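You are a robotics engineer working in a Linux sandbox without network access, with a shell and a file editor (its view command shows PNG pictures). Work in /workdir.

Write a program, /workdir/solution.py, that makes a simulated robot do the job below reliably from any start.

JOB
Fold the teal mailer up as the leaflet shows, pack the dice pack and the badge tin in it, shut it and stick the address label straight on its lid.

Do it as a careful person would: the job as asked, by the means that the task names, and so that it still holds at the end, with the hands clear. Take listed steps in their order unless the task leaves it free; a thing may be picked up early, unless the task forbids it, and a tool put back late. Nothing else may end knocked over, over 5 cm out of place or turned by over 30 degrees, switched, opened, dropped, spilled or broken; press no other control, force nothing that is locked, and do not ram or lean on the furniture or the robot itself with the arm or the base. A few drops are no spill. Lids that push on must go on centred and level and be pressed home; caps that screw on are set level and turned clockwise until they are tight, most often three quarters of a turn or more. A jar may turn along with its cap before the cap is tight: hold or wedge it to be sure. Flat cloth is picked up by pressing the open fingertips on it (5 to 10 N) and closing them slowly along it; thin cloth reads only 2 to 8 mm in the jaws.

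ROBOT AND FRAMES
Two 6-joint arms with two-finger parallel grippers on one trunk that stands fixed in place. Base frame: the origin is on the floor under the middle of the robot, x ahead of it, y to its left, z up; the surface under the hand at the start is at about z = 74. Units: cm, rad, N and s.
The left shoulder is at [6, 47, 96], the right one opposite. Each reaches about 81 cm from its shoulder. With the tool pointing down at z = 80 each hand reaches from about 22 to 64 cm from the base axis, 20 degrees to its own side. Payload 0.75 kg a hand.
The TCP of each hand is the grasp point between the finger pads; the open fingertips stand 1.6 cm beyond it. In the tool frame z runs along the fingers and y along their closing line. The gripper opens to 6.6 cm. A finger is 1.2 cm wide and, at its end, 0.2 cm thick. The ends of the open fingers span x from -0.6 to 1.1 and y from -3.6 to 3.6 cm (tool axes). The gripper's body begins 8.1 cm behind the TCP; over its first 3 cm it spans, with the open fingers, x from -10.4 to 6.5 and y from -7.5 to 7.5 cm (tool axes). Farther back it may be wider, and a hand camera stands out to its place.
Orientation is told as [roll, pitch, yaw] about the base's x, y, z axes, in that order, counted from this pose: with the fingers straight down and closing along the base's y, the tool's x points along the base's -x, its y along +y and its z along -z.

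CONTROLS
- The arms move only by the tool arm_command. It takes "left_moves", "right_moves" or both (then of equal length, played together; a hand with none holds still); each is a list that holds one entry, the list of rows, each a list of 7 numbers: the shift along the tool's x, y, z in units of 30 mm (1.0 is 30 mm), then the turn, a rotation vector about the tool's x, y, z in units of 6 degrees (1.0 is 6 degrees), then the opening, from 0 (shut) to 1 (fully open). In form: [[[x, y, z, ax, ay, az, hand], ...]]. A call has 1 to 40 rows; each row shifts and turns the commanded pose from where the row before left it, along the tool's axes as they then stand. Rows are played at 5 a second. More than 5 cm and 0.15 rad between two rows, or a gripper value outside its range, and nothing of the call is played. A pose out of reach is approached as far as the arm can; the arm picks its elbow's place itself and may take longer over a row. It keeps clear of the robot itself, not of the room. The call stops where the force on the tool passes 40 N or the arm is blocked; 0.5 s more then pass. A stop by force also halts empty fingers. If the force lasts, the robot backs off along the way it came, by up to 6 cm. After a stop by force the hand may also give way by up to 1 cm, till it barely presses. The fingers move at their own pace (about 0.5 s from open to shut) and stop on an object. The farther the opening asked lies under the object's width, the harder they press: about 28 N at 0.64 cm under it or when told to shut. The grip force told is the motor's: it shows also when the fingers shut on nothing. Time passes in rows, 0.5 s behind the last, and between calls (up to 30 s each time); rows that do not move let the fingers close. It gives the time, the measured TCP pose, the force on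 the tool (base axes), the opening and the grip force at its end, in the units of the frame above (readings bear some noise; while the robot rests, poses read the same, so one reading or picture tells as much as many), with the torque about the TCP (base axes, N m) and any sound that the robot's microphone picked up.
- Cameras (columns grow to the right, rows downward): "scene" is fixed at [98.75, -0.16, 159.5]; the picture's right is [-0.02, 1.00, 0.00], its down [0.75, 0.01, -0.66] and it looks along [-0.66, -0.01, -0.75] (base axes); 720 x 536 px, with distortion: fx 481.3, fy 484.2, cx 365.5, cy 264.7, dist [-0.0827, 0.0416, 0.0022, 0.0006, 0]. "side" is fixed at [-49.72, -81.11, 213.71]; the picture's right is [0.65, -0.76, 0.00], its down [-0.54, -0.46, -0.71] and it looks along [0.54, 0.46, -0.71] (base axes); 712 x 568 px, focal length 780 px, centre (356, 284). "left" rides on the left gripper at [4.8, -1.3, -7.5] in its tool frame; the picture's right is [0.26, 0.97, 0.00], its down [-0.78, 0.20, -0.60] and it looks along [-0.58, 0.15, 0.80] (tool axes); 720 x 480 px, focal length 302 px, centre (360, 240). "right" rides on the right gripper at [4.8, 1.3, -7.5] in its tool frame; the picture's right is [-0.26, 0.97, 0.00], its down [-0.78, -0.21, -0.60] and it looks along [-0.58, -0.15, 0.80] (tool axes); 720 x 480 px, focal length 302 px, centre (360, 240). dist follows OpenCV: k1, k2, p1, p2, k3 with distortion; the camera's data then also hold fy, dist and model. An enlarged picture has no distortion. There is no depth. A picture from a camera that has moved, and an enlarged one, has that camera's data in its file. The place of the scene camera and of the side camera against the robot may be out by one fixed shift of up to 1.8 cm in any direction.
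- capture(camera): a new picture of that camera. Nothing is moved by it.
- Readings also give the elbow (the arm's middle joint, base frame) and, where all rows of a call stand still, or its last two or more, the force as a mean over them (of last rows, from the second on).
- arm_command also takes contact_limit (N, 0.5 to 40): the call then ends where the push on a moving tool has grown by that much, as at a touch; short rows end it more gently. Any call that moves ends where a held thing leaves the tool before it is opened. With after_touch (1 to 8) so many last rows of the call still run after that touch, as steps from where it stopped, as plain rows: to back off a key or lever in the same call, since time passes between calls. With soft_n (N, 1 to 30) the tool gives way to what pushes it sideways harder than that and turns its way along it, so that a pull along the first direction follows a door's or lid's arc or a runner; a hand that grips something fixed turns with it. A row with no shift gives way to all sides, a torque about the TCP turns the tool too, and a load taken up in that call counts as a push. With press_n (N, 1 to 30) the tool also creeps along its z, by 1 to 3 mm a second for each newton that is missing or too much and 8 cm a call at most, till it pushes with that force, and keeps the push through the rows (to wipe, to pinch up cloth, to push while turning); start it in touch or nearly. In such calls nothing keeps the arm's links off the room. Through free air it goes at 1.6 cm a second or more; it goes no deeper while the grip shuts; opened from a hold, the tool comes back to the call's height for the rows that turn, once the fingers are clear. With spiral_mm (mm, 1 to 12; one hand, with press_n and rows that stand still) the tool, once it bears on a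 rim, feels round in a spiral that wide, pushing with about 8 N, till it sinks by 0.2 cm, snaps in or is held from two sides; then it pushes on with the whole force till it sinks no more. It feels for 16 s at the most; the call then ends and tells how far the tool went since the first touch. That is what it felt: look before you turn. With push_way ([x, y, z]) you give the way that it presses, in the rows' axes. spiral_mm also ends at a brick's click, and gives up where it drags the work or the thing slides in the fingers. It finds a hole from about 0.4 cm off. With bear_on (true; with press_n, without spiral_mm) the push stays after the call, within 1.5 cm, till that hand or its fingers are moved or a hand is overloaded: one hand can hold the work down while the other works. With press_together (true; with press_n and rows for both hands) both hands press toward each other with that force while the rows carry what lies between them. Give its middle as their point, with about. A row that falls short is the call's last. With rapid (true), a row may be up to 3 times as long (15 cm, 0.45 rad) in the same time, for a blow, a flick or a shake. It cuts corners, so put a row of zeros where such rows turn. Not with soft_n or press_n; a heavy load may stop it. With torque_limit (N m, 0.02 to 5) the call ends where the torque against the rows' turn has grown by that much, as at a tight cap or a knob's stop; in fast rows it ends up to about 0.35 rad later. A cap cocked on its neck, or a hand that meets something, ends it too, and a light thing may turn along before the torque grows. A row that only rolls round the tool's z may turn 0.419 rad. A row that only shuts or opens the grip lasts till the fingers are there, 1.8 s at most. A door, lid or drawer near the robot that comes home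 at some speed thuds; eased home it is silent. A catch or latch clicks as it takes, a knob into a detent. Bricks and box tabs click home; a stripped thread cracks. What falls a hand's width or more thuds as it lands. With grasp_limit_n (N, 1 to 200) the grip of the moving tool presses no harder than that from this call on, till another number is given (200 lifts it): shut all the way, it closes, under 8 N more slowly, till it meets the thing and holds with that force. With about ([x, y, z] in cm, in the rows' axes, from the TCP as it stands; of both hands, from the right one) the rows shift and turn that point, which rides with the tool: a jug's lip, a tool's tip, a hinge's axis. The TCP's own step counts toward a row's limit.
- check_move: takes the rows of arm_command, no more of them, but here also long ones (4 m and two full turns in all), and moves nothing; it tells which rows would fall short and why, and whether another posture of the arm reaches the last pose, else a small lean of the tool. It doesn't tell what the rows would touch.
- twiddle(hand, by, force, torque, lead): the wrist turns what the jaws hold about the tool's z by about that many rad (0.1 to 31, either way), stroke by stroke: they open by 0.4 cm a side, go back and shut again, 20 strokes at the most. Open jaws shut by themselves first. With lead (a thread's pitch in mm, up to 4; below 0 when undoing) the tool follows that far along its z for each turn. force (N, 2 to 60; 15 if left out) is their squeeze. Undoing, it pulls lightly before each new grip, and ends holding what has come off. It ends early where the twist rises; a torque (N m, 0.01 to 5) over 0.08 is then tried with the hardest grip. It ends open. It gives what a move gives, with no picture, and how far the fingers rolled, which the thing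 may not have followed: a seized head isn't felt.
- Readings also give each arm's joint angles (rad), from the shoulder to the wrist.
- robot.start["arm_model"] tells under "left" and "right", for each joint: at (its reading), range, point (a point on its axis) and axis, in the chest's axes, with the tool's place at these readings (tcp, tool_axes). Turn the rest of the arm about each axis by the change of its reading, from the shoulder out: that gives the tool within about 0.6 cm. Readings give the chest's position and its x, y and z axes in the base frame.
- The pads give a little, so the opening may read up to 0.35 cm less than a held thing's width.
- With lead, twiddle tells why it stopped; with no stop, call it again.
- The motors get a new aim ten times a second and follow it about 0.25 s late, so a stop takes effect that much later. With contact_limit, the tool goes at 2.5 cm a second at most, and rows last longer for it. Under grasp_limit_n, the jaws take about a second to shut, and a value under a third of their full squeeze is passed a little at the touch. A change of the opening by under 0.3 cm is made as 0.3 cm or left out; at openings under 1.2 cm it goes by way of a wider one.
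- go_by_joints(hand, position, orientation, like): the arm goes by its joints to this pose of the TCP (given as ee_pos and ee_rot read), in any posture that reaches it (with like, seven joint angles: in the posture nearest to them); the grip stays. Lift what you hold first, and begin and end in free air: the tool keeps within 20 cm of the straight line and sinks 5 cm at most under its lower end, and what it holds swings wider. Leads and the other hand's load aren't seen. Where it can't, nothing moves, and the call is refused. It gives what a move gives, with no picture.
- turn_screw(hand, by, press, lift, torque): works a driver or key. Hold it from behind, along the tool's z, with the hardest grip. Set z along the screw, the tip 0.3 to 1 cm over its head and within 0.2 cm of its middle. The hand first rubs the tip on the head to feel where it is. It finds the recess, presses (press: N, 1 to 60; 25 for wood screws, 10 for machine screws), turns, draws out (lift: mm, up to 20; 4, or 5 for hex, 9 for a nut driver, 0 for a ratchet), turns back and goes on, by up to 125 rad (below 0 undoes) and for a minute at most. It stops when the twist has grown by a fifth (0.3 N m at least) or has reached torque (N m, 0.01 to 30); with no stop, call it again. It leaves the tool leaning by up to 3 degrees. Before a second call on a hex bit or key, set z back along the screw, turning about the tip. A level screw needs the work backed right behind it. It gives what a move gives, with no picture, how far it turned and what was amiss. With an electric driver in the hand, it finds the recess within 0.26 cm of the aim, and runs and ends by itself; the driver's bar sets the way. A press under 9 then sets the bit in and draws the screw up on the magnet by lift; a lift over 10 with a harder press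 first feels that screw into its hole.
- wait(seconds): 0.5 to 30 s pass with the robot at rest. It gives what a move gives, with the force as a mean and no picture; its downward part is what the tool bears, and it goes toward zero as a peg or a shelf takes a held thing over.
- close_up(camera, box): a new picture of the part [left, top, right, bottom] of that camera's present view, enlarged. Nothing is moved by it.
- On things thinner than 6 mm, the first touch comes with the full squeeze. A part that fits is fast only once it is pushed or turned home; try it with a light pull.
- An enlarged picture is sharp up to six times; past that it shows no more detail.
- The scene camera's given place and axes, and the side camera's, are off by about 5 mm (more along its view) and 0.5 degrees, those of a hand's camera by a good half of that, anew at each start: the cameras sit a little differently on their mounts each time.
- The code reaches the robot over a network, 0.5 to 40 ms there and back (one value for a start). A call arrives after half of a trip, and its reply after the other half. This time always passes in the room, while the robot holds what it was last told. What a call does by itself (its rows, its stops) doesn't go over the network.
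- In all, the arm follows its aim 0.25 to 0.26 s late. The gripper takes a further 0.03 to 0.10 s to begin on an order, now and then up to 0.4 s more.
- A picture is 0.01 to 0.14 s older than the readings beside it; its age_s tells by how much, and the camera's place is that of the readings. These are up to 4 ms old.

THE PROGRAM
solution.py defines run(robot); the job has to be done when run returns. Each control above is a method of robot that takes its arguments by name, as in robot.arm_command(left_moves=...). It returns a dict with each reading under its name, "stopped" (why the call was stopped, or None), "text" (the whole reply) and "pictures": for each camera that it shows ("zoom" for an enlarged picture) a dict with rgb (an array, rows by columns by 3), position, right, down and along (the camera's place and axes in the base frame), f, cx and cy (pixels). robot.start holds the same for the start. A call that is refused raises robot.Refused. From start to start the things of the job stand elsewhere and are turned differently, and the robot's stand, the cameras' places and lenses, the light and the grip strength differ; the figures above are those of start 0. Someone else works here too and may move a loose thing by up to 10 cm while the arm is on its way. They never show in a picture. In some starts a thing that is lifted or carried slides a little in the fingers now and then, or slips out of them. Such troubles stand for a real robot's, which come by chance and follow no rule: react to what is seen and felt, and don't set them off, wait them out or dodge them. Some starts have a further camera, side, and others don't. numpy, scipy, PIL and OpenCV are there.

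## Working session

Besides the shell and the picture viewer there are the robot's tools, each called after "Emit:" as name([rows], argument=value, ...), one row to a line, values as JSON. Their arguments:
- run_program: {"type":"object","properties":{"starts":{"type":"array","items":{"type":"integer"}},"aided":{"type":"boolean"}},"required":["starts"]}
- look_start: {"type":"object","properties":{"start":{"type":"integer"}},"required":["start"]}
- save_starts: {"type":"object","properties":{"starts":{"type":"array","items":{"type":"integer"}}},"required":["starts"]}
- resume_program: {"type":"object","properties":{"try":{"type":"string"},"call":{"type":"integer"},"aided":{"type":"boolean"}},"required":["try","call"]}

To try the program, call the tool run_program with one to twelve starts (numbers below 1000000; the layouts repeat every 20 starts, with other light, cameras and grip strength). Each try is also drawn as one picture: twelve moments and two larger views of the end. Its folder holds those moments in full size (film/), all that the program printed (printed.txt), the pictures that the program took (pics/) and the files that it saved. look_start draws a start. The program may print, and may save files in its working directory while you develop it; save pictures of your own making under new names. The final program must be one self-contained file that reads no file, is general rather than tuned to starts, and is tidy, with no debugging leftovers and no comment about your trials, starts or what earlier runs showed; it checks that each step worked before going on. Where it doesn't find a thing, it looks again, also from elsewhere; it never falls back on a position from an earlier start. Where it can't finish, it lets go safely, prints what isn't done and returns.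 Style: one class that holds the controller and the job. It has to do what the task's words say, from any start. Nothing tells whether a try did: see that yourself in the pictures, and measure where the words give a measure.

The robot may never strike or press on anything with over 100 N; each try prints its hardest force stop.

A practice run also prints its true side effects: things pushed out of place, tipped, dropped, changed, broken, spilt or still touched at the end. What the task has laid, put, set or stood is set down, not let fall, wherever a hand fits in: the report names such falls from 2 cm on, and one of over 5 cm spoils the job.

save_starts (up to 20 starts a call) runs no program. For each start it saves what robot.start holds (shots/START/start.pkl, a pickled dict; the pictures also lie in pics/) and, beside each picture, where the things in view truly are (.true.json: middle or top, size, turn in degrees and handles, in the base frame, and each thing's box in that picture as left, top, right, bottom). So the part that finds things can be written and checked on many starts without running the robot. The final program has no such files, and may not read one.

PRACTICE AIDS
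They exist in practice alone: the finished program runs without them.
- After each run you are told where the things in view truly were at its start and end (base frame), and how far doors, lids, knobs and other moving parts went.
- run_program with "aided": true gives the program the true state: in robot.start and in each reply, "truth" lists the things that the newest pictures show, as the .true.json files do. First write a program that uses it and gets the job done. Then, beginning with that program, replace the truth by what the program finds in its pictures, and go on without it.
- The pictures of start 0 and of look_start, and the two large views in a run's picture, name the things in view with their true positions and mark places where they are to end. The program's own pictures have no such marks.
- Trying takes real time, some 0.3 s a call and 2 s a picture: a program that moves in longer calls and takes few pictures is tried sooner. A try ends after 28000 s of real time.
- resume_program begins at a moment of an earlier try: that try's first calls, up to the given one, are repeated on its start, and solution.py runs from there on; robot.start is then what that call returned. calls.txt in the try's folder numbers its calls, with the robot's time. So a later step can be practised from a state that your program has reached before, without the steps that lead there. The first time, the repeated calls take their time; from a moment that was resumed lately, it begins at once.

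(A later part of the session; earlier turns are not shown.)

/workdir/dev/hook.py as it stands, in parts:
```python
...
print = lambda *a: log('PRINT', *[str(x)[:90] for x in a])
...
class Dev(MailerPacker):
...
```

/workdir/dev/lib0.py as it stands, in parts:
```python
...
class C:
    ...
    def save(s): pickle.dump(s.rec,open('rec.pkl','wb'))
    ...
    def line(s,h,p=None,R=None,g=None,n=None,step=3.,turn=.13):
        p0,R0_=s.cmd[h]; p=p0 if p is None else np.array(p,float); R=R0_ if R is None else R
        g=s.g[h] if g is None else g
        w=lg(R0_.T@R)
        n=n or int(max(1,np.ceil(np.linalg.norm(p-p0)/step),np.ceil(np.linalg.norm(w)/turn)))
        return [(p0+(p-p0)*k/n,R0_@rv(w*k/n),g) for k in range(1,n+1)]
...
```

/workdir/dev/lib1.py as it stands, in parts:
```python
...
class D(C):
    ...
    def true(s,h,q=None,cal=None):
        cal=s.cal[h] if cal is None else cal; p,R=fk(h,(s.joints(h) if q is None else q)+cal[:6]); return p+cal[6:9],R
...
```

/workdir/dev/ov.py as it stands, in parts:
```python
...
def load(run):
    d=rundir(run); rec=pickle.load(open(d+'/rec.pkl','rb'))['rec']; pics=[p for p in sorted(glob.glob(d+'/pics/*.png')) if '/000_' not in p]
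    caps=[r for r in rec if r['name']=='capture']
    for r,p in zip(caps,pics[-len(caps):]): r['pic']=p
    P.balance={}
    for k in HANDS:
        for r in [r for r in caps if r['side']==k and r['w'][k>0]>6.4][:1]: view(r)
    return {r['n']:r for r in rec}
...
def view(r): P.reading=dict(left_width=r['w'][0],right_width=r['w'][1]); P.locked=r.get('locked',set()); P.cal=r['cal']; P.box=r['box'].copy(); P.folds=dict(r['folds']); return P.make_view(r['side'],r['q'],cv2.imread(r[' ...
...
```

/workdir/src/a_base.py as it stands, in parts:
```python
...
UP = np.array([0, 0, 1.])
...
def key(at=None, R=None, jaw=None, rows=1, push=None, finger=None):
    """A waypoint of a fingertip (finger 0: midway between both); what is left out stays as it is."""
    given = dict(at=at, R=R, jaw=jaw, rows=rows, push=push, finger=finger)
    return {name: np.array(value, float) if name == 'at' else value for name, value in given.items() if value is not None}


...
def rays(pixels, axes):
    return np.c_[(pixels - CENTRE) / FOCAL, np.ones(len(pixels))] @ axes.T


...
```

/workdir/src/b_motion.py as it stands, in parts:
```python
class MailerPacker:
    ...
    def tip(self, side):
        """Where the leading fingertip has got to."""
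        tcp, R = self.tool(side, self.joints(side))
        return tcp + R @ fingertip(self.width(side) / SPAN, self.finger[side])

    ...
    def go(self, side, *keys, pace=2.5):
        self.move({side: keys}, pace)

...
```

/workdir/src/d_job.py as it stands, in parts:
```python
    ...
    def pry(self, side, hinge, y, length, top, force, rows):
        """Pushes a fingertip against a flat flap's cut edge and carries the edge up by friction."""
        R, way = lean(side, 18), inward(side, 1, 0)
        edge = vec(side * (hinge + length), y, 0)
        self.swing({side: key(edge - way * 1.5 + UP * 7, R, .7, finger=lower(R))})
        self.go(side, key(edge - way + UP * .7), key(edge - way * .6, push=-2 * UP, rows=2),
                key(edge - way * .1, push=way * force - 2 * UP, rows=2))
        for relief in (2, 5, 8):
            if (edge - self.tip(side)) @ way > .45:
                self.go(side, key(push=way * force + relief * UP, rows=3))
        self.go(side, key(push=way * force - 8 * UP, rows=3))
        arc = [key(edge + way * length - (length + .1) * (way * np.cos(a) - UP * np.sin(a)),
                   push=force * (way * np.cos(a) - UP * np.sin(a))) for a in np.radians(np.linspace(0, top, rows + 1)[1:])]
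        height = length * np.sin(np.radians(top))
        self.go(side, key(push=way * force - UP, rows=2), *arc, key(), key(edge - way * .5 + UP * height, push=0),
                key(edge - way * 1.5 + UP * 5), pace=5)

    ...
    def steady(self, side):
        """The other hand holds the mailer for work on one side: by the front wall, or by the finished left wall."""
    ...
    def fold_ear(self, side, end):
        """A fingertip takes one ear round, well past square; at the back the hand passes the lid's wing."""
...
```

```bash
cd /workdir && dev/l 075_start19 3 5 | cut -c1-200; cat dev/dr.py | head -90; python3 - <<'E'
import pickle,glob,numpy as np
for d in sorted(glob.glob('/workdir/runs/0[67][58]_*')):
    rec=pickle.load(open(d+'/rec.pkl','rb'))['rec']
    o=[]
    for i,r in enumerate(rec):
        if r['where'].startswith('pry<') and rec[i-1]['where'].startswith('swing<pry'):
            k=int(r['goal'][1][2]<.3 and r['goal'][1][0]>19); p=rec[i-1]
            e0=p['tip'][k]-p['goal'][k]; e=r['tip'][k]-r['goal'][k]
            if 'front' in r['where']: o.append('air %s land %s F%s'%(e0[[0,2]].round(2),e[[0,2]].round(2),np.round(r['F'][k])))
    print(d[-7:],*o)
E
```

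```text
/workdir/runs/075_start19
== 3 folding the back wall @58 t=107 cpu=21
82 raise_back [-0.1 0.0 -0.6] 362 94 2 | bw 63/63 l 0/0 lbe -2/0 rbe -2/0
89 drag [0 0 -0.5] 379 93 2 | bw 59/63 l -1/0 lbe -2/0 rbe -2/0
102 set_back [-0.1 -0.1 -0.8] 434 97 4 | bw 94/94 l 1/1 lbe -38/-35 rbe -37/-35
== 4 folding the front wall @102 t=239 cpu=30
109 drag [0 0.0 0.2] 400 95 3 | bw 87/94
125 raise_front [-0.1 0 0.2] 376 95 4 | fw 18/18 bw 86/87 lfe 20/20
148 set_front [-0.1 -0.1 -0.5] 509 99 6 | fw 92/92 lfe -25/-25 rfe -24/-26
== 5 folding the left ears @148 t=366 cpu=35
156 STOP row 8 (left hand): the force on the tool passed its limit at 43  fold_ear<fold_ears<fold_ears_in
PRINT Trying again: the arm stopped: stopped in row 8 (left hand): the force on the tool passed its limit at 4
167 fold_ears_in [-0.1 0 -0.5] 451 97 8 | lfe 91/90 lbe -39/-35
176 fold_ears [0.0 -0.2 0.0] 253 98 4 | bw 79/81 lfe 89/90 lbe 86/86
# dry run of the final program with perfect perception: joint limits and clearances.  dr.py layout|all [lim] [first last]
import os,sys,glob,json,inspect
from scipy.spatial import cKDTree
SRC=''.join(open(f).read() for f in sorted(glob.glob('/workdir/src/*.py'))); exec(SRC); SRC=SRC.split('\n')
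LIM=float(sys.argv[2]) if len(sys.argv)>2 else .5
def _box(x,y,z,d=.8):
    g=np.stack(np.meshgrid(*[np.linspace(a,b,max(2,int(abs(b-a)/d)+1)) for a,b in(x,y,z)],indexing='ij'),-1); m=np.ones(g.shape[:3],bool); m[1:-1,1:-1,1:-1]=0; return g[m]
FING=np.vstack([_box((-.18-.33*e,.8+.22*e),(.06*e,.25+.3*e),(1.6-d,1.6-d),.8) for d in np.arange(1.2,9.7,.6) for e in[min(d,6.7)]])
BODY={s:dict(rail=_box((-1.8,1.8),(-7.5,7.5),(-10.8,-8.1)),body=_box((-3,3),(-3,3),(-23,-10.8),1.5),cam=_box((2,6.5),(1.28*s-1.5,1.28*s+1.5),(-10.5,-7.4)),big=np.vstack([_box((-10.4,-6),(-2.3,2.3),(-13,-8.1)),_box((-6,-2),(-2,2),(-14,-11))])) for s in HANDS}
def pts(s,g): F=FING+[0,g*3.3,0]; return dict(fing=np.vstack([F,F*[1,-1,1]]),**BODY[s])
from scipy.ndimage import distance_transform_edt
DT=[distance_transform_edt(CHART!=i).astype(np.float32)/20 for i in range(len(NAMES))]
def short(n): return ''.join(w[0] for w in n.split()) if ' ' in n else n
BUSY=dict(raise_back='left wing,lid,tuck,back,left back ear,right back ear,right wing',set_back='zz' if os.environ.get('BACK') else 'left wing,lid,tuck,back,right wing',raise_front='front,left front ear',set_front='front',fold_ear='ear',take_side='wall',pry_side='wall',raise_side='wall',crease_side='wall',roll_side='wall',carry='',fold_wing='wing',crease_tuck='tuck',shut_lid='lid,tuck,wing')
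AFTER=dict(set_back={'back':89},raise_back={'back':70},raise_front={'front':18,'left front ear':20})
class R_:
    Refused=KeyError
    start={h+k:v for h in HANDS.values() for k,v in(('_ee_pos',[30,0,100]),('_ee_rot',[0,0,0]),('_width',6.),('_joint angles',[0]*7))}
class Dry(MailerPacker):
    def call(s,name,**k): return dict(stopped=None,text='')
    def joints(s,side): return s.aim.get(side,np.zeros(6))
    def width(s,side):
        st=[f.function for f in inspect.stack(0)]
        return 4. if 'pick' in st or 'put' in st else .5
    def strain(s,side): return 30
    def clutter(s,spot): s.look_over(LEFT,spot,18); return spot!=SPARE_SPOTS[int(os.environ.get('SPOT',0))]
    def park(s):
        for side in HANDS: s.aim[side]=arm_joints(side,vec(32,-26*side,101),DOWN); s.push[side]=np.zeros(3); s.jaw[side]=1
    def withdraw(s): pass
    def look(s,side): return None
    def search_card(s,v): return s.L['teal mailer'].copy()
    def free_edges(s,v,p): return [0,0,0,0,np.ones(99)]
    def look(s,side): return {}
    def fit_arms(s,si): s.box=s.box if len(si)>1 else s.L['teal mailer'].copy(); return 1
    def survey(s,scan=None): pass
    def squash(s,end,x,r): s.go(LEFT,key(on_wall(end,x,158,r)[0]))
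    def find_thing(s,v,name,floor):
        st=[f.function for f in inspect.stack(0)]
        if 'look_inside' in st: return 1,s.box.copy()
        if 'see_label' in st: return 1,s.box+[*(box_frame(s.box)[1]@LABEL_SPOT)[:2],0]
        return 1,s.places.get(name,s.L[name]).copy()
    def insist(s,step,done,scan=None,tries=4):
        if done(): return
        if 'tuck' in (scan or {}): step()
        if 'back' in (scan or {}): step(); s.folds['back']=float(os.environ.get('BACK',64)); step(); step(); s.folds.update(back=float(os.environ.get('B2',89)),lid=float(os.environ.get('LID',0))); return
        step(); n=getattr(step,'__name__',''); s.folds.update(AFTER.get(n,{})); s.clicked=True
        for k,v in (scan or {}).items():
            if 'outer' in k and v==(0,40): s.folds[k]=12
        if not done(): print('NOT DONE',n,scan)
    def play(s,steps):
        st=[f for f in inspect.stack(0) if f.function not in('play','move','go','swing','<lambda>','<dictcomp>','<listcomp>')]; names=[f.function for f in st]
        busy=[BUSY[n] for n in names if n in BUSY]; busy=busy[0].split(',') if busy and 'stand_by' not in names and 'pin' not in names and 'steady' not in names else []
        o,B=box_frame(s.box); turns,shifts=panel_frames(s.folds); n=max(map(len,steps.values())); best={}
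        def note(k,v,i):
            if v<best.get(k,(LIM,))[0]: best[k]=(round(float(v),1),i)
        fo,FB=box_frame(s.L[LABEL])
        for i in list(range(0,n,2))+[n-1]:
            W={}
            for side in HANDS:
                q,g=steps[side][min(i,len(steps[side])-1)][:2] if side in steps else (s.aim[side],s.jaw[side]); p,R=s.tool(side,q); W[side]={k:P@R.T+p for k,P in pts(side,g).items()}
                if side not in steps: continue
                h=HANDS[side][0]
                for k,P in W[side].items():
                    m=.4 if k=='fing' else 0
                    note(f'{h}.{k}/table',P[:,2].min()+m,i); X=P@B.T+o
                    note(f'{h}.{k}/platform',np.hypot(np.maximum(X[:,0]-18,0),np.maximum(X[:,2]-83.3,0)).min(),i)
                    note(f'{h}.{k}/leaflet',np.hypot(np.maximum(60.5+.25*(X[:,2]-74)-X[:,0],0),np.maximum(abs(X[:,1]+7)-20,0)).min(),i)
                    note(f'{h}.{k}/feeder',np.linalg.norm(np.maximum(abs((X-fo)@FB-[0,4.8,3.75])-[6,5.9,3.75],0),axis=1).min(),i)
                    if not {'pick','put','pack','move_aside'}&set(names):
                        for t in(DICE,TIN):
                            c=s.places.get(t,s.L[t]); note(f'{h}.{k}/{t[:4]}',np.hypot(np.maximum(np.linalg.norm(X[:,:2]-c[:2],axis=1)-3,0),np.maximum(P[:,2]-1.8,0)).min(),i)
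                    if 'carry' in names or 'drag' in names and 'slide(' in SRC[st[0].lineno-1]: continue
                    for j,nm in enumerate(NAMES):
                        if k=='fing' and ('pinch' in names or 'unpinch' in names) or any(b and b in nm for b in busy) or abs(turns[j][2,2])>.99 and shifts[j][2]<.2: continue
                        Q=(P-shifts[j])@turns[j]; c=np.clip(np.round((Q[:,:2]+30)*20),0,1199).astype(int); note(f'{h}.{k}/{short(nm)}',np.hypot(DT[j][c[:,1],c[:,0]],Q[:,2]-.15).min()-.15+m,i)
            T=cKDTree(np.vstack(list(W[LEFT].values()))); note('hands',T.query(np.vstack(list(W[RIGHT].values())),distance_upper_bound=3)[0].min()-.4,i)
        out=[f'{k}={v}@{i}' for k,(v,i) in best.items()]
        for side,p in steps.items():
            Q=np.array([x[0] for x in p]); h=HANDS[side][0]; room=np.minimum(Q-Q_LOW,Q_HIGH-Q).min(0)
            out+=[f'{h}q{j}room={room[j]:.2f}' for j in range(6) if room[j]<.12]+[f'{h}sing={Q[:,4].min():.2f}']*int(Q[:,4].min()<.28)+[f'{h}elbow={Q[:,2].min():.2f}']*int(Q[:,2].min()<.55)
            d=abs(np.diff(np.vstack([s.aim[side],Q]),axis=0)).max(); out+=[f'{h}jump={d:.2f}']*int(d>.35)
            s.lead(side,p)
        s.rows+=n+3; out=[o for o in out if not o.startswith(tuple(IGNORE))]
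        line=f"{'<'.join(names[:2])}:{st[0].lineno}"
        if out and (line,tuple(o.split('=')[0] for o in out)) not in SEEN: SEEN.add((line,tuple(o.split('=')[0] for o in out))); print(s.layout,line,n,*out)
SEEN=set(); IGNORE=['l.fing/front','r.fing/front','l.fing/lfe','r.fing/rfe','l.big/lid','r.big/lid','l.big/lw','r.big/rw','l.big/tuck','r.big/tuck']*(len(sys.argv)>4)
def layout(i):
    T={t['name']:t for f in glob.glob(f'/workdir/shots/{i}/pics/*.true.json') for j in[json.load(open(f))] for t in (j if isinstance(j,list) else j['things'])}
    return {n:vec(*T[n]['centre'][:2],np.radians(T[n]['yaw'])) for n in('teal mailer',DICE,TIN,LABEL)}
for i in (range(20) if sys.argv[1]=='all' else map(int,sys.argv[1].split(','))):
_start0 air [0.08 0.04] land [ 0.72 -0.12] F[-8.  9. 10.] air [-0.02 -0.08] land [ 0.3  -0.11] F[-9.  7. 10.]
_start1 air [-0.01 -0.1 ] land [-0.08  0.03] F[-7. 15. 17.]
_start2 air [ 0.2  -0.14] land [-0.16 -0.05] F[-8. 15. 20.]
_start4 air [0.01 0.24] land [-0.16 -0.07] F[-8. 13. 14.]
_start5 air [0.07 0.15] land [-0.31  0.04] F[-8. 15. 15.]
_start6
_start7 air [-0.09 -0.11] land [-0.07 -0.07] F[-4. 11. 17.]
_start8 air [0.05 0.02] land [-0.13 -0.05] F[-8. 14. 14.]
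start10 air [-0.07  0.03] land [-0.69 -0.02] F[-10.  20.  26.] air [-0.1   0.06] land [0.12 0.06] F[-5. 10. 17.]
start11 air [0.2  0.06] land [-0.05  0.04] F[-7. 13. 15.]
start12 air [ 0.13 -0.07] land [ 0.05 -0.  ] F[-6. 13. 18.]
start13 air [ 0.05 -0.21] land [-0.66  0.15] F[-11.  21.  26.] air [0.05 0.09] land [-0.78  0.08] F[-11.  22.  25.] air [0.02 0.1 ] land [-0.03  0.07] F[-9. 15. 18.]
start14 air [-0.02 -0.02] land [0.08 0.  ] F[-7. 11. 14.]
start15 air [ 0.05 -0.08] land [-0.01  0.  ] F[-2.  9. 17.]
start16 air [-0.04 -0.02] land [-0.04 -0.11] F[-9. 13. 15.]
_start9 air [-0.01  0.12] land [0.02 0.11] F[-4.  9. 14.]
start17 air [0.09 0.22] land [ 0.02 -0.05] F[-6. 12.  8.]
start18 air [-0.08 -0.23] land [-0.04  0.01] F[-11.  16.  14.]
start19 air [ 0.02 -0.06] land [ 0.04 -0.09] F[-8. 14. 10.]
start20 air [0.01 0.05] land [0.03 0.04] F[-10.  14.   8.]
start24 air [-0.11  0.14] land [-0.03 -0.03] F[-9. 14.  7.]
start25 air [ 0.03 -0.2 ] land [-0.67  0.03] F[-10.  21.  21.] air [-0.02  0.05] land [-0.01  0.07] F[-8. 15. 11.]
_start3 air [-0.06 -0.16] land [-0.22 -0.05] F[-10.  19.  16.]
start31 air [-0.19  0.01] land [-0.03 -0.02] F[-6. 11.  8.]
```

```bash
cd /workdir && python3 - <<'E'
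import sys; sys.path.insert(0,'dev'); from sub import *
sub("""        self.go(side, key(edge - way + UP * .7), key(edge - way * .6, push=-2 * UP, rows=2),
                key(edge - way * .1, push=way * force - 2 * UP, rows=2))
        for relief in (2, 5, 8):
            if (edge - self.tip(side)) @ way > .45:
                self.go(side, key(push=way * force + relief * UP, rows=3))
        self.go(side, key(push=way * force - 8 * UP, rows=3))
""","""        for near in (edge + UP * .06, edge + UP * .16, edge + UP * .24):
            if (edge - self.tip(side)) @ way > .45:
                self.go(side, key(near - way + UP * .7, push=0), key(near - way * .6, push=-2 * UP, rows=2),
                        key(near - way * .1, push=way * force - 2 * UP, rows=2))
        self.go(side, key(edge - way * .1, push=way * force - 8 * UP, rows=3))
""")
E
tail -12 dev/dr.py; sed -i "s/fold_ear='ear'/fold_ear='ear'/" dev/dr.py; for b in 80 86 94; do for l in 0 8; do echo B2=$b LID=$l; B2=$b LID=$l python3 dev/dr.py 19 1.5 5,8 | grep fold_ear; done; done; python3 - <<'E'
import pickle,numpy as np
rec=pickle.load(open('/workdir/runs/075_start19/rec.pkl','rb'))['rec']
for r in rec:
    if r['n'] in (148,167): print({k:round(v) for k,v in r['after'][1].items() if abs(v)>.5},{k:round(v) for k,v in r['TF'].items() if abs(v)>.5})
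E
```

```text
        if out and (line,tuple(o.split('=')[0] for o in out)) not in SEEN: SEEN.add((line,tuple(o.split('=')[0] for o in out))); print(s.layout,line,n,*out)
SEEN=set(); IGNORE=['l.fing/front','r.fing/front','l.fing/lfe','r.fing/rfe','l.big/lid','r.big/lid','l.big/lw','r.big/rw','l.big/tuck','r.big/tuck']*(len(sys.argv)>4)
def layout(i):
    T={t['name']:t for f in glob.glob(f'/workdir/shots/{i}/pics/*.true.json') for j in[json.load(open(f))] for t in (j if isinstance(j,list) else j['things'])}
    return {n:vec(*T[n]['centre'][:2],np.radians(T[n]['yaw'])) for n in('teal mailer',DICE,TIN,LABEL)}
for i in (range(20) if sys.argv[1]=='all' else map(int,sys.argv[1].split(','))):
    d=Dry(R_()); d.L=layout(i); d.layout=i; d.rows=0; chosen=list(map(int,sys.argv[3].split(','))) if len(sys.argv)>3 else range(99); real=d.play
    for j,(name,f) in enumerate(d.stages()):
        d.play=real if j in chosen else (lambda steps:[d.lead(k,p[-1:]) for k,p in steps.items()])
        try: f()
        except RuntimeError as e: print(i,'FAIL',name,e,[f.function for f in inspect.trace(0)][1:6]); break
print('rows',d.rows)
B2=80 LID=0
19 fold_ear<fold_ears:1087 21 l.fing/front=0.8@20
19 fold_ear<fold_ears:1087 21 l.rail/lw=0.5@6 l.big/lw=0.7@20
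19 fold_ear<fold_ears:1087 21 r.fing/front=0.9@20
19 fold_ear<fold_ears:1087 21 r.big/leaflet=0.5@4 r.rail/rw=0.5@6 r.big/rw=0.7@20 rq1room=0.11
B2=80 LID=8
19 fold_ear<fold_ears:1087 21 l.fing/front=0.8@20
19 fold_ear<fold_ears:1087 21 l.rail/lw=1.4@8 l.big/lw=0.8@20
19 fold_ear<fold_ears:1090 7 l.big/lw=1.4@0
19 fold_ear<fold_ears:1087 21 r.fing/front=0.9@20
19 fold_ear<fold_ears:1087 21 r.big/leaflet=0.5@4 r.rail/rw=1.4@8 r.big/rw=0.8@20 rq1room=0.11
19 fold_ear<fold_ears:1090 7 r.big/rw=1.4@0
B2=86 LID=0
19 fold_ear<fold_ears:1087 21 l.fing/front=0.8@20
19 fold_ear<fold_ears:1087 21 l.rail/lw=1.4@8 l.big/lw=1.0@20
19 fold_ear<fold_ears:1090 7 l.big/lw=1.4@0
19 fold_ear<fold_ears:1087 21 r.fing/front=0.9@20
19 fold_ear<fold_ears:1087 21 r.big/leaflet=0.7@4 r.rail/rw=1.4@8 r.big/rw=1.0@20 rq1room=0.12
19 fold_ear<fold_ears:1090 7 r.big/rw=1.4@0
B2=86 LID=8
19 fold_ear<fold_ears:1087 21 l.fing/front=0.8@20
19 fold_ear<fold_ears:1087 21 l.rail/lw=1.3@10
19 fold_ear<fold_ears:1087 21 r.fing/front=0.9@20
19 fold_ear<fold_ears:1087 21 r.big/leaflet=0.7@4 r.rail/rw=1.3@10 rq1room=0.12
B2=94 LID=0
19 fold_ear<fold_ears:1087 21 l.fing/front=0.8@20 l.big/lw=1.4@20
19 fold_ear<fold_ears:1087 21 l.rail/lw=1.1@20 l.rail/table=1.3@20 l.fing/back=1.2@20 l.fing/lw=1.0@20
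19 fold_ear<fold_ears:1090 7 l.rail/table=1.4@0
19 fold_ear<fold_ears:1087 21 r.rail/rw=1.5@16 r.fing/front=0.9@20 r.big/rw=1.5@20
19 fold_ear<fold_ears:1090 7 r.rail/rw=1.5@2
19 fold_ear<fold_ears:1087 21 r.big/leaflet=1.1@4 r.rail/rw=1.1@20 r.rail/table=1.3@20 r.fing/back=1.2@20 r.fing/rw=1.0@20
19 fold_ear<fold_ears:1090 7 r.rail/table=1.4@0
B2=94 LID=8
19 fold_ear<fold_ears:1087 21 l.rail/lw=0.4@16 l.fing/front=0.8@20 l.big/lw=1.3@20
19 fold_ear<fold_ears:1090 7 l.rail/lw=0.5@2
19 fold_ear<fold_ears:1087 21 l.rail/lw=0.0@20 l.rail/table=1.3@20 l.fing/back=1.2@20 l.fing/lw=0.8@20 l.rail/lid=1.1@20 l.body/lw=1.4@20
19 fold_ear<fold_ears:1090 7 l.rail/table=1.4@0 l.rail/lw=0.8@0
19 stand_by<fold_ears:557 13 l.fing/lw=1.4@0
19 fold_ear<fold_ears:1087 21 r.rail/rw=0.3@16 r.fing/front=0.9@20 r.big/rw=1.3@20
19 fold_ear<fold_ears:1090 7 r.rail/rw=0.4@2
19 fold_ear<fold_ears:1087 21 r.big/leaflet=1.1@4 r.rail/rw=0.0@20 r.rail/table=1.3@20 r.fing/back=1.2@20 r.fing/rw=0.8@20 r.rail/lid=1.1@20 r.body/rw=1.4@20
19 fold_ear<fold_ears:1090 7 r.rail/table=1.4@0 r.rail/rw=0.8@0
{'front': 92, 'back': 86, 'lid': 1, 'left front ear': -25, 'left back ear': -37, 'right front ear': -24, 'right back ear': -39} {'left inner wall': 1, 'left wall top': 1, 'left back ear': -35, 'right back ear': -35, 'right wall top': 1, 'back': 87, 'right front ear': -26, 'left front ear': -25, 'left wing': 3, 'front': 92}
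{'front': 89, 'back': 86, 'lid': 1, 'left front ear': 91, 'left back ear': -39, 'right front ear': -23, 'right back ear': -39} {'left inner wall': 1, 'left wall top': 1, 'left back ear': -35, 'right back ear': -35, 'right wall top': 1, 'back': 87, 'right front ear': -26, 'left front ear': 90, 'left wing': 3, 'front': 89}
```

```bash
cd /workdir && dev/mk 5 5 075_start19
```

```text
075_start19 call 148
```

Emit:
resume_program(try="075_start19", call=148, aided=true)

```text
start 19: the program ran to its end; ended at 524 s after 64 calls; force stops 3, the hardest at 40 N; side effects: none; picture: runs/078_start19/film.png
truly, at the start (base frame, cm): teal mailer middle [26.3, 1.6, 74.1], turned -94.0 degrees; dice pack middle [56.9, 47.5, 74.9], turned 98.0 degrees; teal mailer inside top [26.7, 1.6, 74.3], turned -94.0 degrees; badge tin middle [32.8, 37.9, 74.8], turned -72.0 degrees; address label middle [34.3, -36.1, 81.5], turned -107.0 degrees; teal mailer left inner wall middle [27.5, 20.4, 74.1], turned to 0.0 degrees (shut 90.0, open 0.0); teal mailer left wall top middle [27.3, 17.2, 74.1], turned to 0.0 degrees (shut 90.0, open 0.0); teal mailer left back ear middle [35.2, 12.5, 74.1], turned to 0.0 degrees (shut 90.0, open 0.0); teal mailer left outer wall middle [27.1, 13.9, 74.1], turned to -0.0 degrees (shut 90.0, open 0.0); teal mailer left lid wing middle [43.5, 10.9, 74.1], turned to 0.0 degrees (shut 90.0, open 0.0); teal mailer right outer wall middle [25.6, -10.6, 74.1], turned to -0.0 degrees (shut 90.0, open 0.0); teal mailer right back ear middle [33.8, -10.2, 74.1], turned to 0.0 degrees (shut 90.0, open 0.0); teal mailer right wall top middle [25.4, -13.9, 74.1], turned to 0.0 degrees (shut 90.0, open 0.0); teal mailer back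 wall middle [34.7, 1.1, 74.1], turned to -0.0 degrees (shut 90.0, open 0.0); teal mailer right inner wall middle [25.2, -17.1, 74.1], turned to 0.0 degrees (shut 90.0, open 0.0); teal mailer left front ear middle [18.8, 13.5, 74.1], turned to -0.0 degrees (shut 90.0, open 0.0)
truly, at the end (base frame, cm): teal mailer middle [42.2, 0.9, 74.1], turned -89.0 degrees; dice pack middle [56.9, 47.5, 74.9], turned 98.0 degrees; teal mailer inside top [42.6, 0.9, 74.3], turned -89.0 degrees; badge tin middle [32.8, 37.9, 74.8], turned -72.0 degrees; address label middle [34.3, -36.1, 81.5], turned -107.0 degrees; label feeder middle [38.9, -37.5, 77.7], turned -107.0 degrees; teal mailer left lid wing middle [49.3, 11.4, 85.2], turned to 2.6 degrees (shut 90.0, open 0.0); teal mailer right front ear middle [35.8, -10.3, 76.9], turned to -25.9 degrees (shut 90.0, open 0.0); teal mailer right lid wing middle [49.6, -9.4, 85.2], turned to 0.3 degrees (shut 90.0, open 0.0); teal mailer left inner wall middle [42.0, 19.7, 74.3], turned to 1.1 degrees (shut 90.0, open 0.0); teal mailer right inner wall middle [42.3, -17.9, 74.2], turned to 0.2 degrees (shut 90.0, open 0.0); teal mailer left front ear middle [39.0, 9.9, 77.0], turned to 90.1 degrees (shut 90.0, open 0.0); teal mailer left wall top middle [42.0, 16.5, 74.2], turned to 1.1 degrees (shut 90.0, open 0.0); teal mailer right wall top middle [42.3, -14.7, 74.2], turned to 1.1 degrees (shut 90.0, open 0.0); teal mailer left outer wall middle [42.1, 13.2, 74.2], turned to 0.0 degrees (shut 90.0, open 0.0); teal mailer left back ear middle [45.6, 10.1, 77.3], turned to 85.6 degrees (shut 90.0, open 0.0)
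truly, parts that move: teal mailer left inner wall turns from 90 (shut) to 0 (open) degrees: 0 at the start, 0 to 1.3 on the way, 1.1 at the end; teal mailer left wall top turns from 90 (shut) to 0 (open) degrees: 0 at the start, -0.3 to 1.2 on the way, 1.1 at the end; teal mailer left back ear turns from 90 (shut) to 0 (open) degrees: 0 at the start, -73.5 to 151.2 on the way, 85.6 at the end; teal mailer left outer wall turns from 90 (shut) to 0 (open) degrees: -0 at the start, -0 to 0.2 on the way, 0 at the end; teal mailer left lid wing turns from 90 (shut) to 0 (open) degrees: 0 at the start, -3.8 to 39.5 on the way, 2.6 at the end; teal mailer right outer wall turns from 90 (shut) to 0 (open) degrees: -0 at the start, -3.6 to 0.6 on the way, 0.1 at the end; teal mailer right back ear turns from 90 (shut) to 0 (open) degrees: 0 at the start, -73.5 to 0.2 on the way, -35 at the end; teal mailer right wall top turns from 90 (shut) to 0 (open) degrees: 0 at the start, -0.8 to 1.8 on the way, 1.1 at the end
```

```bash
cd /workdir && dev/l | cut -c1-200; dev/rd . 155 158 L
```

```text
/workdir/runs/078_start19
== 5 folding the left ears @148 t=366 cpu=0
156 STOP row 8 (left hand): the force on the tool passed its limit at 40  fold_ear<fold_ears<fold_ears_in
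PRINT Trying again: the arm stopped: stopped in row 8 (left hand): the force on the tool passed its limit at 4
167 fold_ears_in [-0.1 0 -0.6] 436 97 7 | lfe 91/90 lbe -40/-35
171 STOP row 8 (left hand): the force on the tool passed its limit at 40  fold_ear<fold_ears<fold_ears_in
PRINT Trying again: the arm stopped: stopped in row 8 (left hand): the force on the tool passed its limit at 4
182 fold_ears_in [-0.1 0 -0.4] 444 98 6 | lfe 89/90 lbe -39/-35
186 STOP row 8 (left hand): the force on the tool passed its limit at 40  fold_ear<fold_ears<fold_ears_in
PRINT Trying again: the arm stopped: stopped in row 8 (left hand): the force on the tool passed its limit at 4
197 fold_ears_in [-0.1 0 0.1] 460 98 9 | lfe 90/90 lbe -39/-35
206 fold_ears [0 -0.1 -0.8] 243 98 6 | bw 79/80 lfe 88/90 lbe 85/86
PRINT The mailer is folded packed shut and labelled.
END 212 t 524.2
155 swing 391 | L w0.00 F -11 2 4 @ -19.2 6.2 8.0 e -0.2 0.0 0.0
156 fold_ear 393 | L w0.00 F -11 3 3 @ -11.6 10.6 3.2 e -5.2 7.0 1.6
157 jump 394 | L w0.00 F 6 -1 -0 @ -11.8 10.3 2.9 e -0.2 -0.3 -0.3
158 jump 395 | L w0.00 F 6 -1 -0 @ -11.8 10.2 2.8 e -0.3 -0.3 -0.4
```

```bash
cd /workdir && cat > dev/x10.py <<'E'
def fold_ears_in(self, side):
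    self.steady(side); self.fold_ear(side, 1); raise RuntimeError('end')
Dev.fold_ears_in = fold_ears_in
E
ls dev/x*.py | head -3; head -5 dev/x9.py 2>/dev/null; cat dev/mk | head -40
```

```text
dev/x1.py
dev/x10.py
dev/x2.py
#!/usr/bin/env python3
# mk final | mk [first last [run]]  (run: resume from that run's mark of stage first)
import sys,glob,pickle,base64
src=''.join(open(f).read() for f in sorted(glob.glob('/workdir/src/*.py')))
import os
a=sys.argv[1:]; peek=[int(x) if x.isdigit() else x for x in os.environ.get('PEEK','').split(',') if x]
if a!=['final']:
    first,last=(int(a[0]),int(a[1])) if a else (0,99); st=''
    if len(a)>2:
        d=glob.glob(f'/workdir/runs/{a[2]}*')[0]; m=pickle.load(open(d+'/rec.pkl','rb'))['marks'][a[3] if len(a)>3 else first]; st=base64.b64encode(pickle.dumps(m)).decode(); print(d.split('/')[-1],'call',m['n'])
    src+=open('/workdir/dev/hook.py').read()+f'\nSTATE={st!r}\nFIRST,LAST,VERBOSE={first},{last},0\nPEEK={peek!r}\n'
if os.environ.get('X') and a!=['final']: src+=open('/workdir/dev/'+os.environ['X']+'.py').read()
open('/workdir/solution.py','w').write(src); compile(src,'solution.py','exec')
```

```bash
cd /workdir && X=x10 PEEK=fold_ear,1,left dev/mk 5 5 075_start19
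```

```text
075_start19 call 148
```

Emit:
resume_program(try="075_start19", call=148, aided=true)

```text
start 19: the program ran to its end; ended at 396 s after 20 calls; force stops 1, the hardest at 56 N; side effects: none; picture: runs/079_start19/film.png
truly, at the start (base frame, cm): teal mailer middle [26.3, 1.6, 74.1], turned -94.0 degrees; dice pack middle [56.9, 47.5, 74.9], turned 98.0 degrees; teal mailer inside top [26.7, 1.6, 74.3], turned -94.0 degrees; badge tin middle [32.8, 37.9, 74.8], turned -72.0 degrees; address label middle [34.3, -36.1, 81.5], turned -107.0 degrees; teal mailer left inner wall middle [27.5, 20.4, 74.1], turned to 0.0 degrees (shut 90.0, open 0.0); teal mailer left wall top middle [27.3, 17.2, 74.1], turned to 0.0 degrees (shut 90.0, open 0.0); teal mailer left back ear middle [35.2, 12.5, 74.1], turned to 0.0 degrees (shut 90.0, open 0.0); teal mailer left outer wall middle [27.1, 13.9, 74.1], turned to -0.0 degrees (shut 90.0, open 0.0); teal mailer left lid wing middle [43.5, 10.9, 74.1], turned to 0.0 degrees (shut 90.0, open 0.0); teal mailer right outer wall middle [25.6, -10.6, 74.1], turned to -0.0 degrees (shut 90.0, open 0.0); teal mailer right back ear middle [33.8, -10.2, 74.1], turned to 0.0 degrees (shut 90.0, open 0.0); teal mailer right wall top middle [25.4, -13.9, 74.1], turned to 0.0 degrees (shut 90.0, open 0.0); teal mailer back wall middle [34.7, 1.1, 74.1], turned to -0.0 degrees (shut 90.0, open 0.0); teal mailer right inner wall middle [25.2, -17.1, 74.1], turned to 0.0 degrees (shut 90.0, open 0.0); teal mailer left front ear middle [18.8, 13.5, 74.1], turned to -0.0 degrees (shut 90.0, open 0.0)
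truly, at the end (base frame, cm): teal mailer middle [42.6, 1.1, 74.1], turned -90.0 degrees; dice pack middle [56.9, 47.5, 74.9], turned 98.0 degrees; teal mailer inside top [43.0, 1.1, 74.3], turned -90.0 degrees; badge tin middle [32.8, 37.9, 74.8], turned -72.0 degrees; address label middle [34.3, -36.1, 81.5], turned -107.0 degrees; label feeder middle [38.9, -37.5, 77.7], turned -107.0 degrees; teal mailer left lid wing middle [48.5, 11.4, 85.3], turned to 2.7 degrees (shut 90.0, open 0.0); teal mailer left front ear middle [36.1, 12.2, 76.9], turned to -25.3 degrees (shut 90.0, open 0.0); teal mailer right lid wing middle [48.6, -9.3, 85.3], turned to 0.3 degrees (shut 90.0, open 0.0); teal mailer left inner wall middle [42.6, 19.9, 74.3], turned to 1.2 degrees (shut 90.0, open 0.0); teal mailer right front ear middle [36.1, -10.0, 76.9], turned to -26.0 degrees (shut 90.0, open 0.0); teal mailer right inner wall middle [42.6, -17.7, 74.2], turned to 0.2 degrees (shut 90.0, open 0.0); teal mailer left wall top middle [42.6, 16.7, 74.2], turned to 1.2 degrees (shut 90.0, open 0.0); teal mailer right wall top middle [42.6, -14.5, 74.2], turned to 1.2 degrees (shut 90.0, open 0.0); teal mailer left outer wall middle [42.6, 13.4, 74.2], turned to 0.0 degrees (shut 90.0, open 0.0); teal mailer tuck flap middle [49.1, 1.1, 93.1], turned to 0.1 degrees (shut 90.0, open 0.0)
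truly, parts that move: teal mailer left inner wall turns from 90 (shut) to 0 (open) degrees: 0 at the start, 0 to 1.3 on the way, 1.2 at the end; teal mailer left wall top turns from 90 (shut) to 0 (open) degrees: 0 at the start, 0 to 1.2 on the way, 1.2 at the end; teal mailer left back ear turns from 90 (shut) to 0 (open) degrees: 0 at the start, -35 to 0 on the way, -35 at the end; teal mailer left outer wall turns from 90 (shut) to 0 (open) degrees: -0 at the start, -0 to 0.1 on the way, 0 at the end; teal mailer left lid wing turns from 90 (shut) to 0 (open) degrees: 0 at the start, 0 to 2.7 on the way, 2.7 at the end; teal mailer right outer wall turns from 90 (shut) to 0 (open) degrees: -0 at the start, -0 to -0 on the way, 0 at the end; teal mailer right back ear turns from 90 (shut) to 0 (open) degrees: 0 at the start, -35.1 to 0 on the way, -35.1 at the end; teal mailer right wall top turns from 90 (shut) to 0 (open) degrees: 0 at the start, 0 to 1.3 on the way, 1.2 at the end
```

```bash
cd /workdir && dev/l | cut -c1-200 | head -28
```

```text
/workdir/runs/079_start19
== 5 folding the left ears @148 t=366 cpu=0
152 L [-17.3 7.5 7.7] [0.2 -0.1 0.3] 0.00 [-13 2 2] 
154 L [-15.8 8.9 7.2] [0.3 -0.1 0.3] 0.00 [-12 3 2] 
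156 L [-14.5 10.3 6.6] [0.1 -0.1 0.3] 0.00 [-13 4 4] 
158 L [-13.4 10.5 4.6] [0.0 0.2 0.4] 0.00 [-12 4 5] 
160 L [-12.4 11.0 3.3] [-0.3 0.6 1.1] 0.00 [-29 13 17] 
162 STOP row 1 (left hand): the force on the tool passed its limit at 56  fold_ear<fold_ears_in<_run_code
PRINT Not done: folding the left ears (the arm stopped: stopped in row 1 (left hand): the force 
END 168 t 395.9
```

```bash
cd /workdir && python3 - <<'E'
import json,glob
for i in range(20):
    T={t['name']:t for f in glob.glob(f'/workdir/shots/{i}/pics/*.true.json') for j in[json.load(open(f))] for t in (j if isinstance(j,list) else j['things'])}
    print(i,[(n,t['centre'],t.get('size'),t.get('yaw')) for n,t in T.items() if 'mailer' not in n and n not in('dice pack','badge tin','address label','label feeder')], T['teal mailer']['centre'][:2])
E
ls runs/079_start19/pics | grep png | tail -3; python3 -c "
from PIL import Image
import glob
im=Image.new('RGB',(1440,536))
im.paste(Image.open('runs/079_start19/pics/000_scene.png'),(0,0)); im.paste(Image.open(sorted(glob.glob('runs/079_start19/pics/*left.png'))[-1]),(720,0)); im.save('v/a.png')"
```

```text
0 [] [31.5, -7.6]
1 [] [33.0, -3.9]
2 [] [25.8, 1.8]
3 [] [28.5, 1.1]
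4 [] [28.6, -1.1]
5 [] [29.9, 8.6]
6 [] [32.2, -1.2]
7 [] [31.4, 11.4]
8 [('lead plug', [41.4, 48.6, 74.7], [1.5, 1.4, 4.5], -90.0)] [32.4, -6.8]
9 [] [26.7, 5.5]
10 [] [29.0, -1.2]
11 [] [33.8, -10.4]
12 [] [25.9, -0.2]
13 [] [29.9, 2.8]
14 [] [32.6, 1.7]
15 [] [31.8, -5.1]
16 [] [33.4, 6.7]
17 [] [27.7, -2.0]
18 [] [31.9, -10.8]
19 [] [26.3, 1.6]
190_left.png
192_left.png
194_left.pngTraceback (most recent call last):
  File "<string>", line 5, in <module>
    im.paste(Image.open('runs/079_start19/pics/000_scene.png'),(0,0)); im.paste(Image.open(sorted(glob.glob('runs/079_start19/pics/*left.png'))[-1]),(720,0)); im.save('v/a.png')
             ~~~~~~~~~~^^^^^^^^^^^^^^^^^^^^^^^^^^^^^^^^^^^^^^^
    fp = builtins.open(filename, "rb")
FileNotFoundError: [Errno 2] No such file or directory: 'runs/079_start19/pics/000_scene.png'
```

View /workdir/v/a.png

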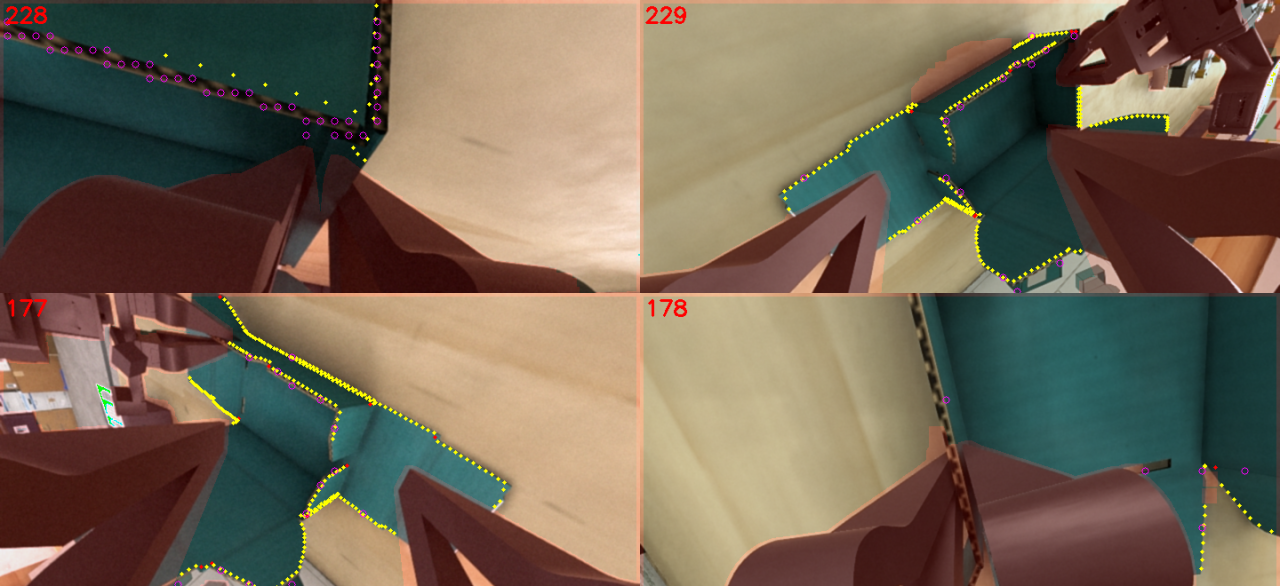

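```bash
cd /workdir && cat > dev/t8.py <<'E'
# rectified views (plane x = const, seen from the hand cameras at the start) of the leaflet region in all layouts
import json,glob,cv2,numpy as np
ims=[]
for i in range(20):
    f=f'/workdir/shots/{i}/pics/000_scene'; j=json.load(open(f+'.json')); im=cv2.imread(f+'.png')
    xs,ys=np.meshgrid(np.linspace(80,45,140),np.linspace(50,-40,360),indexing='ij'); P=np.stack([xs,ys,0*xs+74],-1)-j['position']
    c=np.stack([P@j['right'],P@j['down'],P@j['along']],-1).reshape(-1,3)
    K=np.array([[j['f'],0,j['cx']],[0,j.get('fy',j['f']),j['cy']],[0,0,1]]); p=cv2.projectPoints(c,np.zeros(3),np.zeros(3),K,np.array(j.get('dist',[0]*5),float))[0].reshape(140,360,2).astype(np.float32)
    o=cv2.remap(im,p[...,0],p[...,1],cv2.INTER_LINEAR)
    for y in(-20,0,20): cv2.line(o,(int((50-y)*4),0),(int((50-y)*4),140),(0,0,255),1)
    cv2.line(o,(0,80),(360,80),(255,0,0),1); cv2.putText(o,'%d %s'%(i,np.round(j['position']).astype(int)),(2,135),0,.45,(0,0,0),1); ims.append(o)
cv2.imwrite('/workdir/v/a.png',np.vstack([np.hstack(ims[i:i+4]) for i in range(0,20,4)]))
E
python3 dev/t8.py
```

```text
(no output)
```

View /workdir/v/a.png

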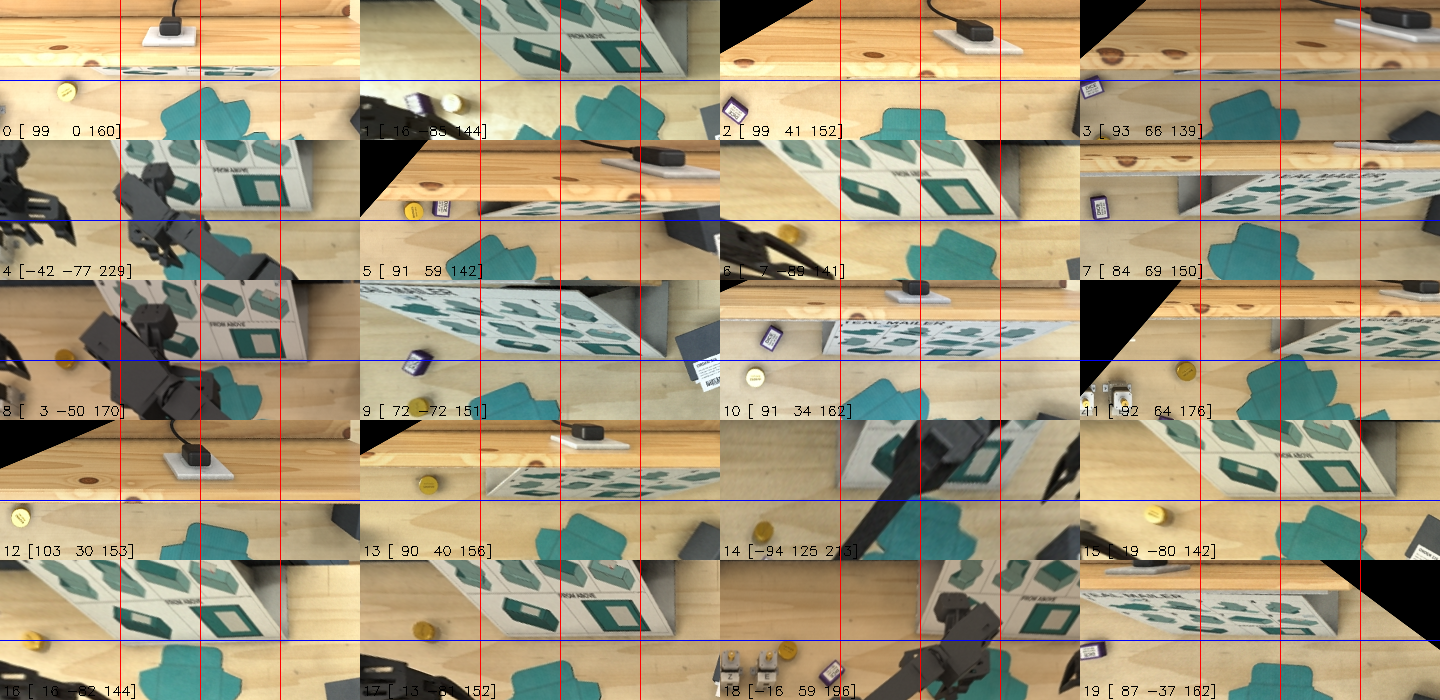

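```bash
cd /workdir; cat > dev/t9.py <<'E'
import sys; sys.path.insert(0,'/workdir/dev')
from ov import *
sift=cv2.SIFT_create(); bf=cv2.BFMatcher(); ims=[]
for run in sys.argv[1:]:
    R=load(run); caps=[r for r in R.values() if r['name']=='capture' and r['w'][r['side']>0]>6.4]; cal=caps[-1]['cal']; V=[]
    for r in caps[:44]:
        v=view({**r,'cal':cal}); k,d=sift.detectAndCompute(cv2.cvtColor(np.clip(v['image'],0,255).astype(np.uint8),cv2.COLOR_RGB2GRAY),(v['hidden']<.5).astype(np.uint8))
        if d is None: continue
        w=rays(np.array([p.pt for p in k]),v['axes']); w/=np.linalg.norm(w,axis=1)[:,None]; hit=v['eye']+w*(63-v['eye'][0])/np.maximum(w[:,:1],1e-3); ok=(hit[:,2]>75)&(hit[:,2]<110)&(abs(hit[:,1])<50)
        if ok.sum()>30: V.append((v,w[ok],d[ok]))
    X=[]
    for i,(a,wa,da) in enumerate(V):
        for b,wb,db in V[:i]:
            if not 5<np.linalg.norm(a['eye']-b['eye'])<35: continue
            for m,n in bf.knnMatch(da,db,k=2):
                if m.distance<.7*n.distance:
                    u,w=wa[m.queryIdx],wb[m.trainIdx]; t=np.linalg.lstsq(np.c_[u,-w],b['eye']-a['eye'],rcond=None)[0]; p,q=a['eye']+u*t[0],b['eye']+w*t[1]
                    if np.linalg.norm(p-q)<.3 and u@w<.98 and 57<p[0]<74 and 75<p[2]<110: X.append((p+q)/2)
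    X=np.array(X); f=least_squares(lambda c:c[0]+c[1]*(X[:,2]-74)+c[2]*X[:,1]-X[:,0],[61,.25,0],loss='cauchy',f_scale=.3); c=f.x; k=abs(f.fun)<.5
    print(run,len(X),k.sum(),c.round(3),'y',np.percentile(X[k,1],(0,100)).round(),'z',np.percentile(X[k,2],(0,100)).round(),'gauge',caps[-1]['gauge'][:2].round(1),flush=True)
E
python3 dev/t9.py 075_start19 075_start20 065_start7 075_start25 075_start18 068_start11
```

```text
075_start19 1934 1588 [5.9665e+01 5.7200e-01 1.4000e-02] y [-13.  28.] z [76. 99.] gauge [-0.6  0.1]
075_start20 2129 1550 [ 6.1104e+01  5.8200e-01 -3.0000e-03] y [-18.  25.] z [76. 96.] gauge [ 0.2 -0.1]
065_start7 3479 2840 [6.1614e+01 5.7000e-01 1.9000e-02] y [-16.  47.] z [76. 96.] gauge [ 1.  -0.5]
075_start25 2468 2046 [ 6.0383e+01  5.6400e-01 -6.0000e-03] y [-21.  32.] z [76. 98.] gauge [-0.6 -0.1]
075_start18 1638 908 [6.1259e+01 5.6700e-01 3.0000e-02] y [-35.   2.] z [76. 97.] gauge [ 0.1 -0.1]
068_start11 1368 992 [6.1039e+01 5.6500e-01 4.3000e-02] y [-36.   2.] z [76. 98.] gauge [-0.1  0.1]
```

```bash
cd /workdir && python3 - <<'E'
s=open('dev/dr.py').read()
s=s.replace("np.hypot(np.maximum(60.5+.25*(X[:,2]-74)-X[:,0],0),np.maximum(abs(X[:,1]+7)-20,0)).min()","np.maximum((59.6+.575*(X[:,2]-74)-X[:,0])*.866,abs(X[:,1]-s.L['teal mailer'][1]*.7-LY)-LW).min()")
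s=s.replace("LIM=float","LY,LW=float(os.environ.get('LY',0)),float(os.environ.get('LW',50))\nLIM=float")
open('dev/dr.py','w').write(s)
E
python3 dev/dr.py 19 3 | grep leaflet | sed -E 's/ [lr]\.[a-z]+\/(table|platform|front|back|lid|tuck|feeder|dice|badg|[lr][a-z]{1,2})=[^ ]+//g'
```

```text
19 scoop<raise_back:939 22 l.cam/leaflet=1.7@4 lq5room=0.09
19 fold_ear<fold_ears:1087 21 l.big/leaflet=-1.1@4
19 fold_ear<fold_ears:1087 21 r.big/leaflet=1.5@4
19 pick<pack:1323 14 l.fing/leaflet=-0.0@6 l.rail/leaflet=1.2@6
19 pick<pack:1325 3 l.rail/leaflet=2.0@0
```

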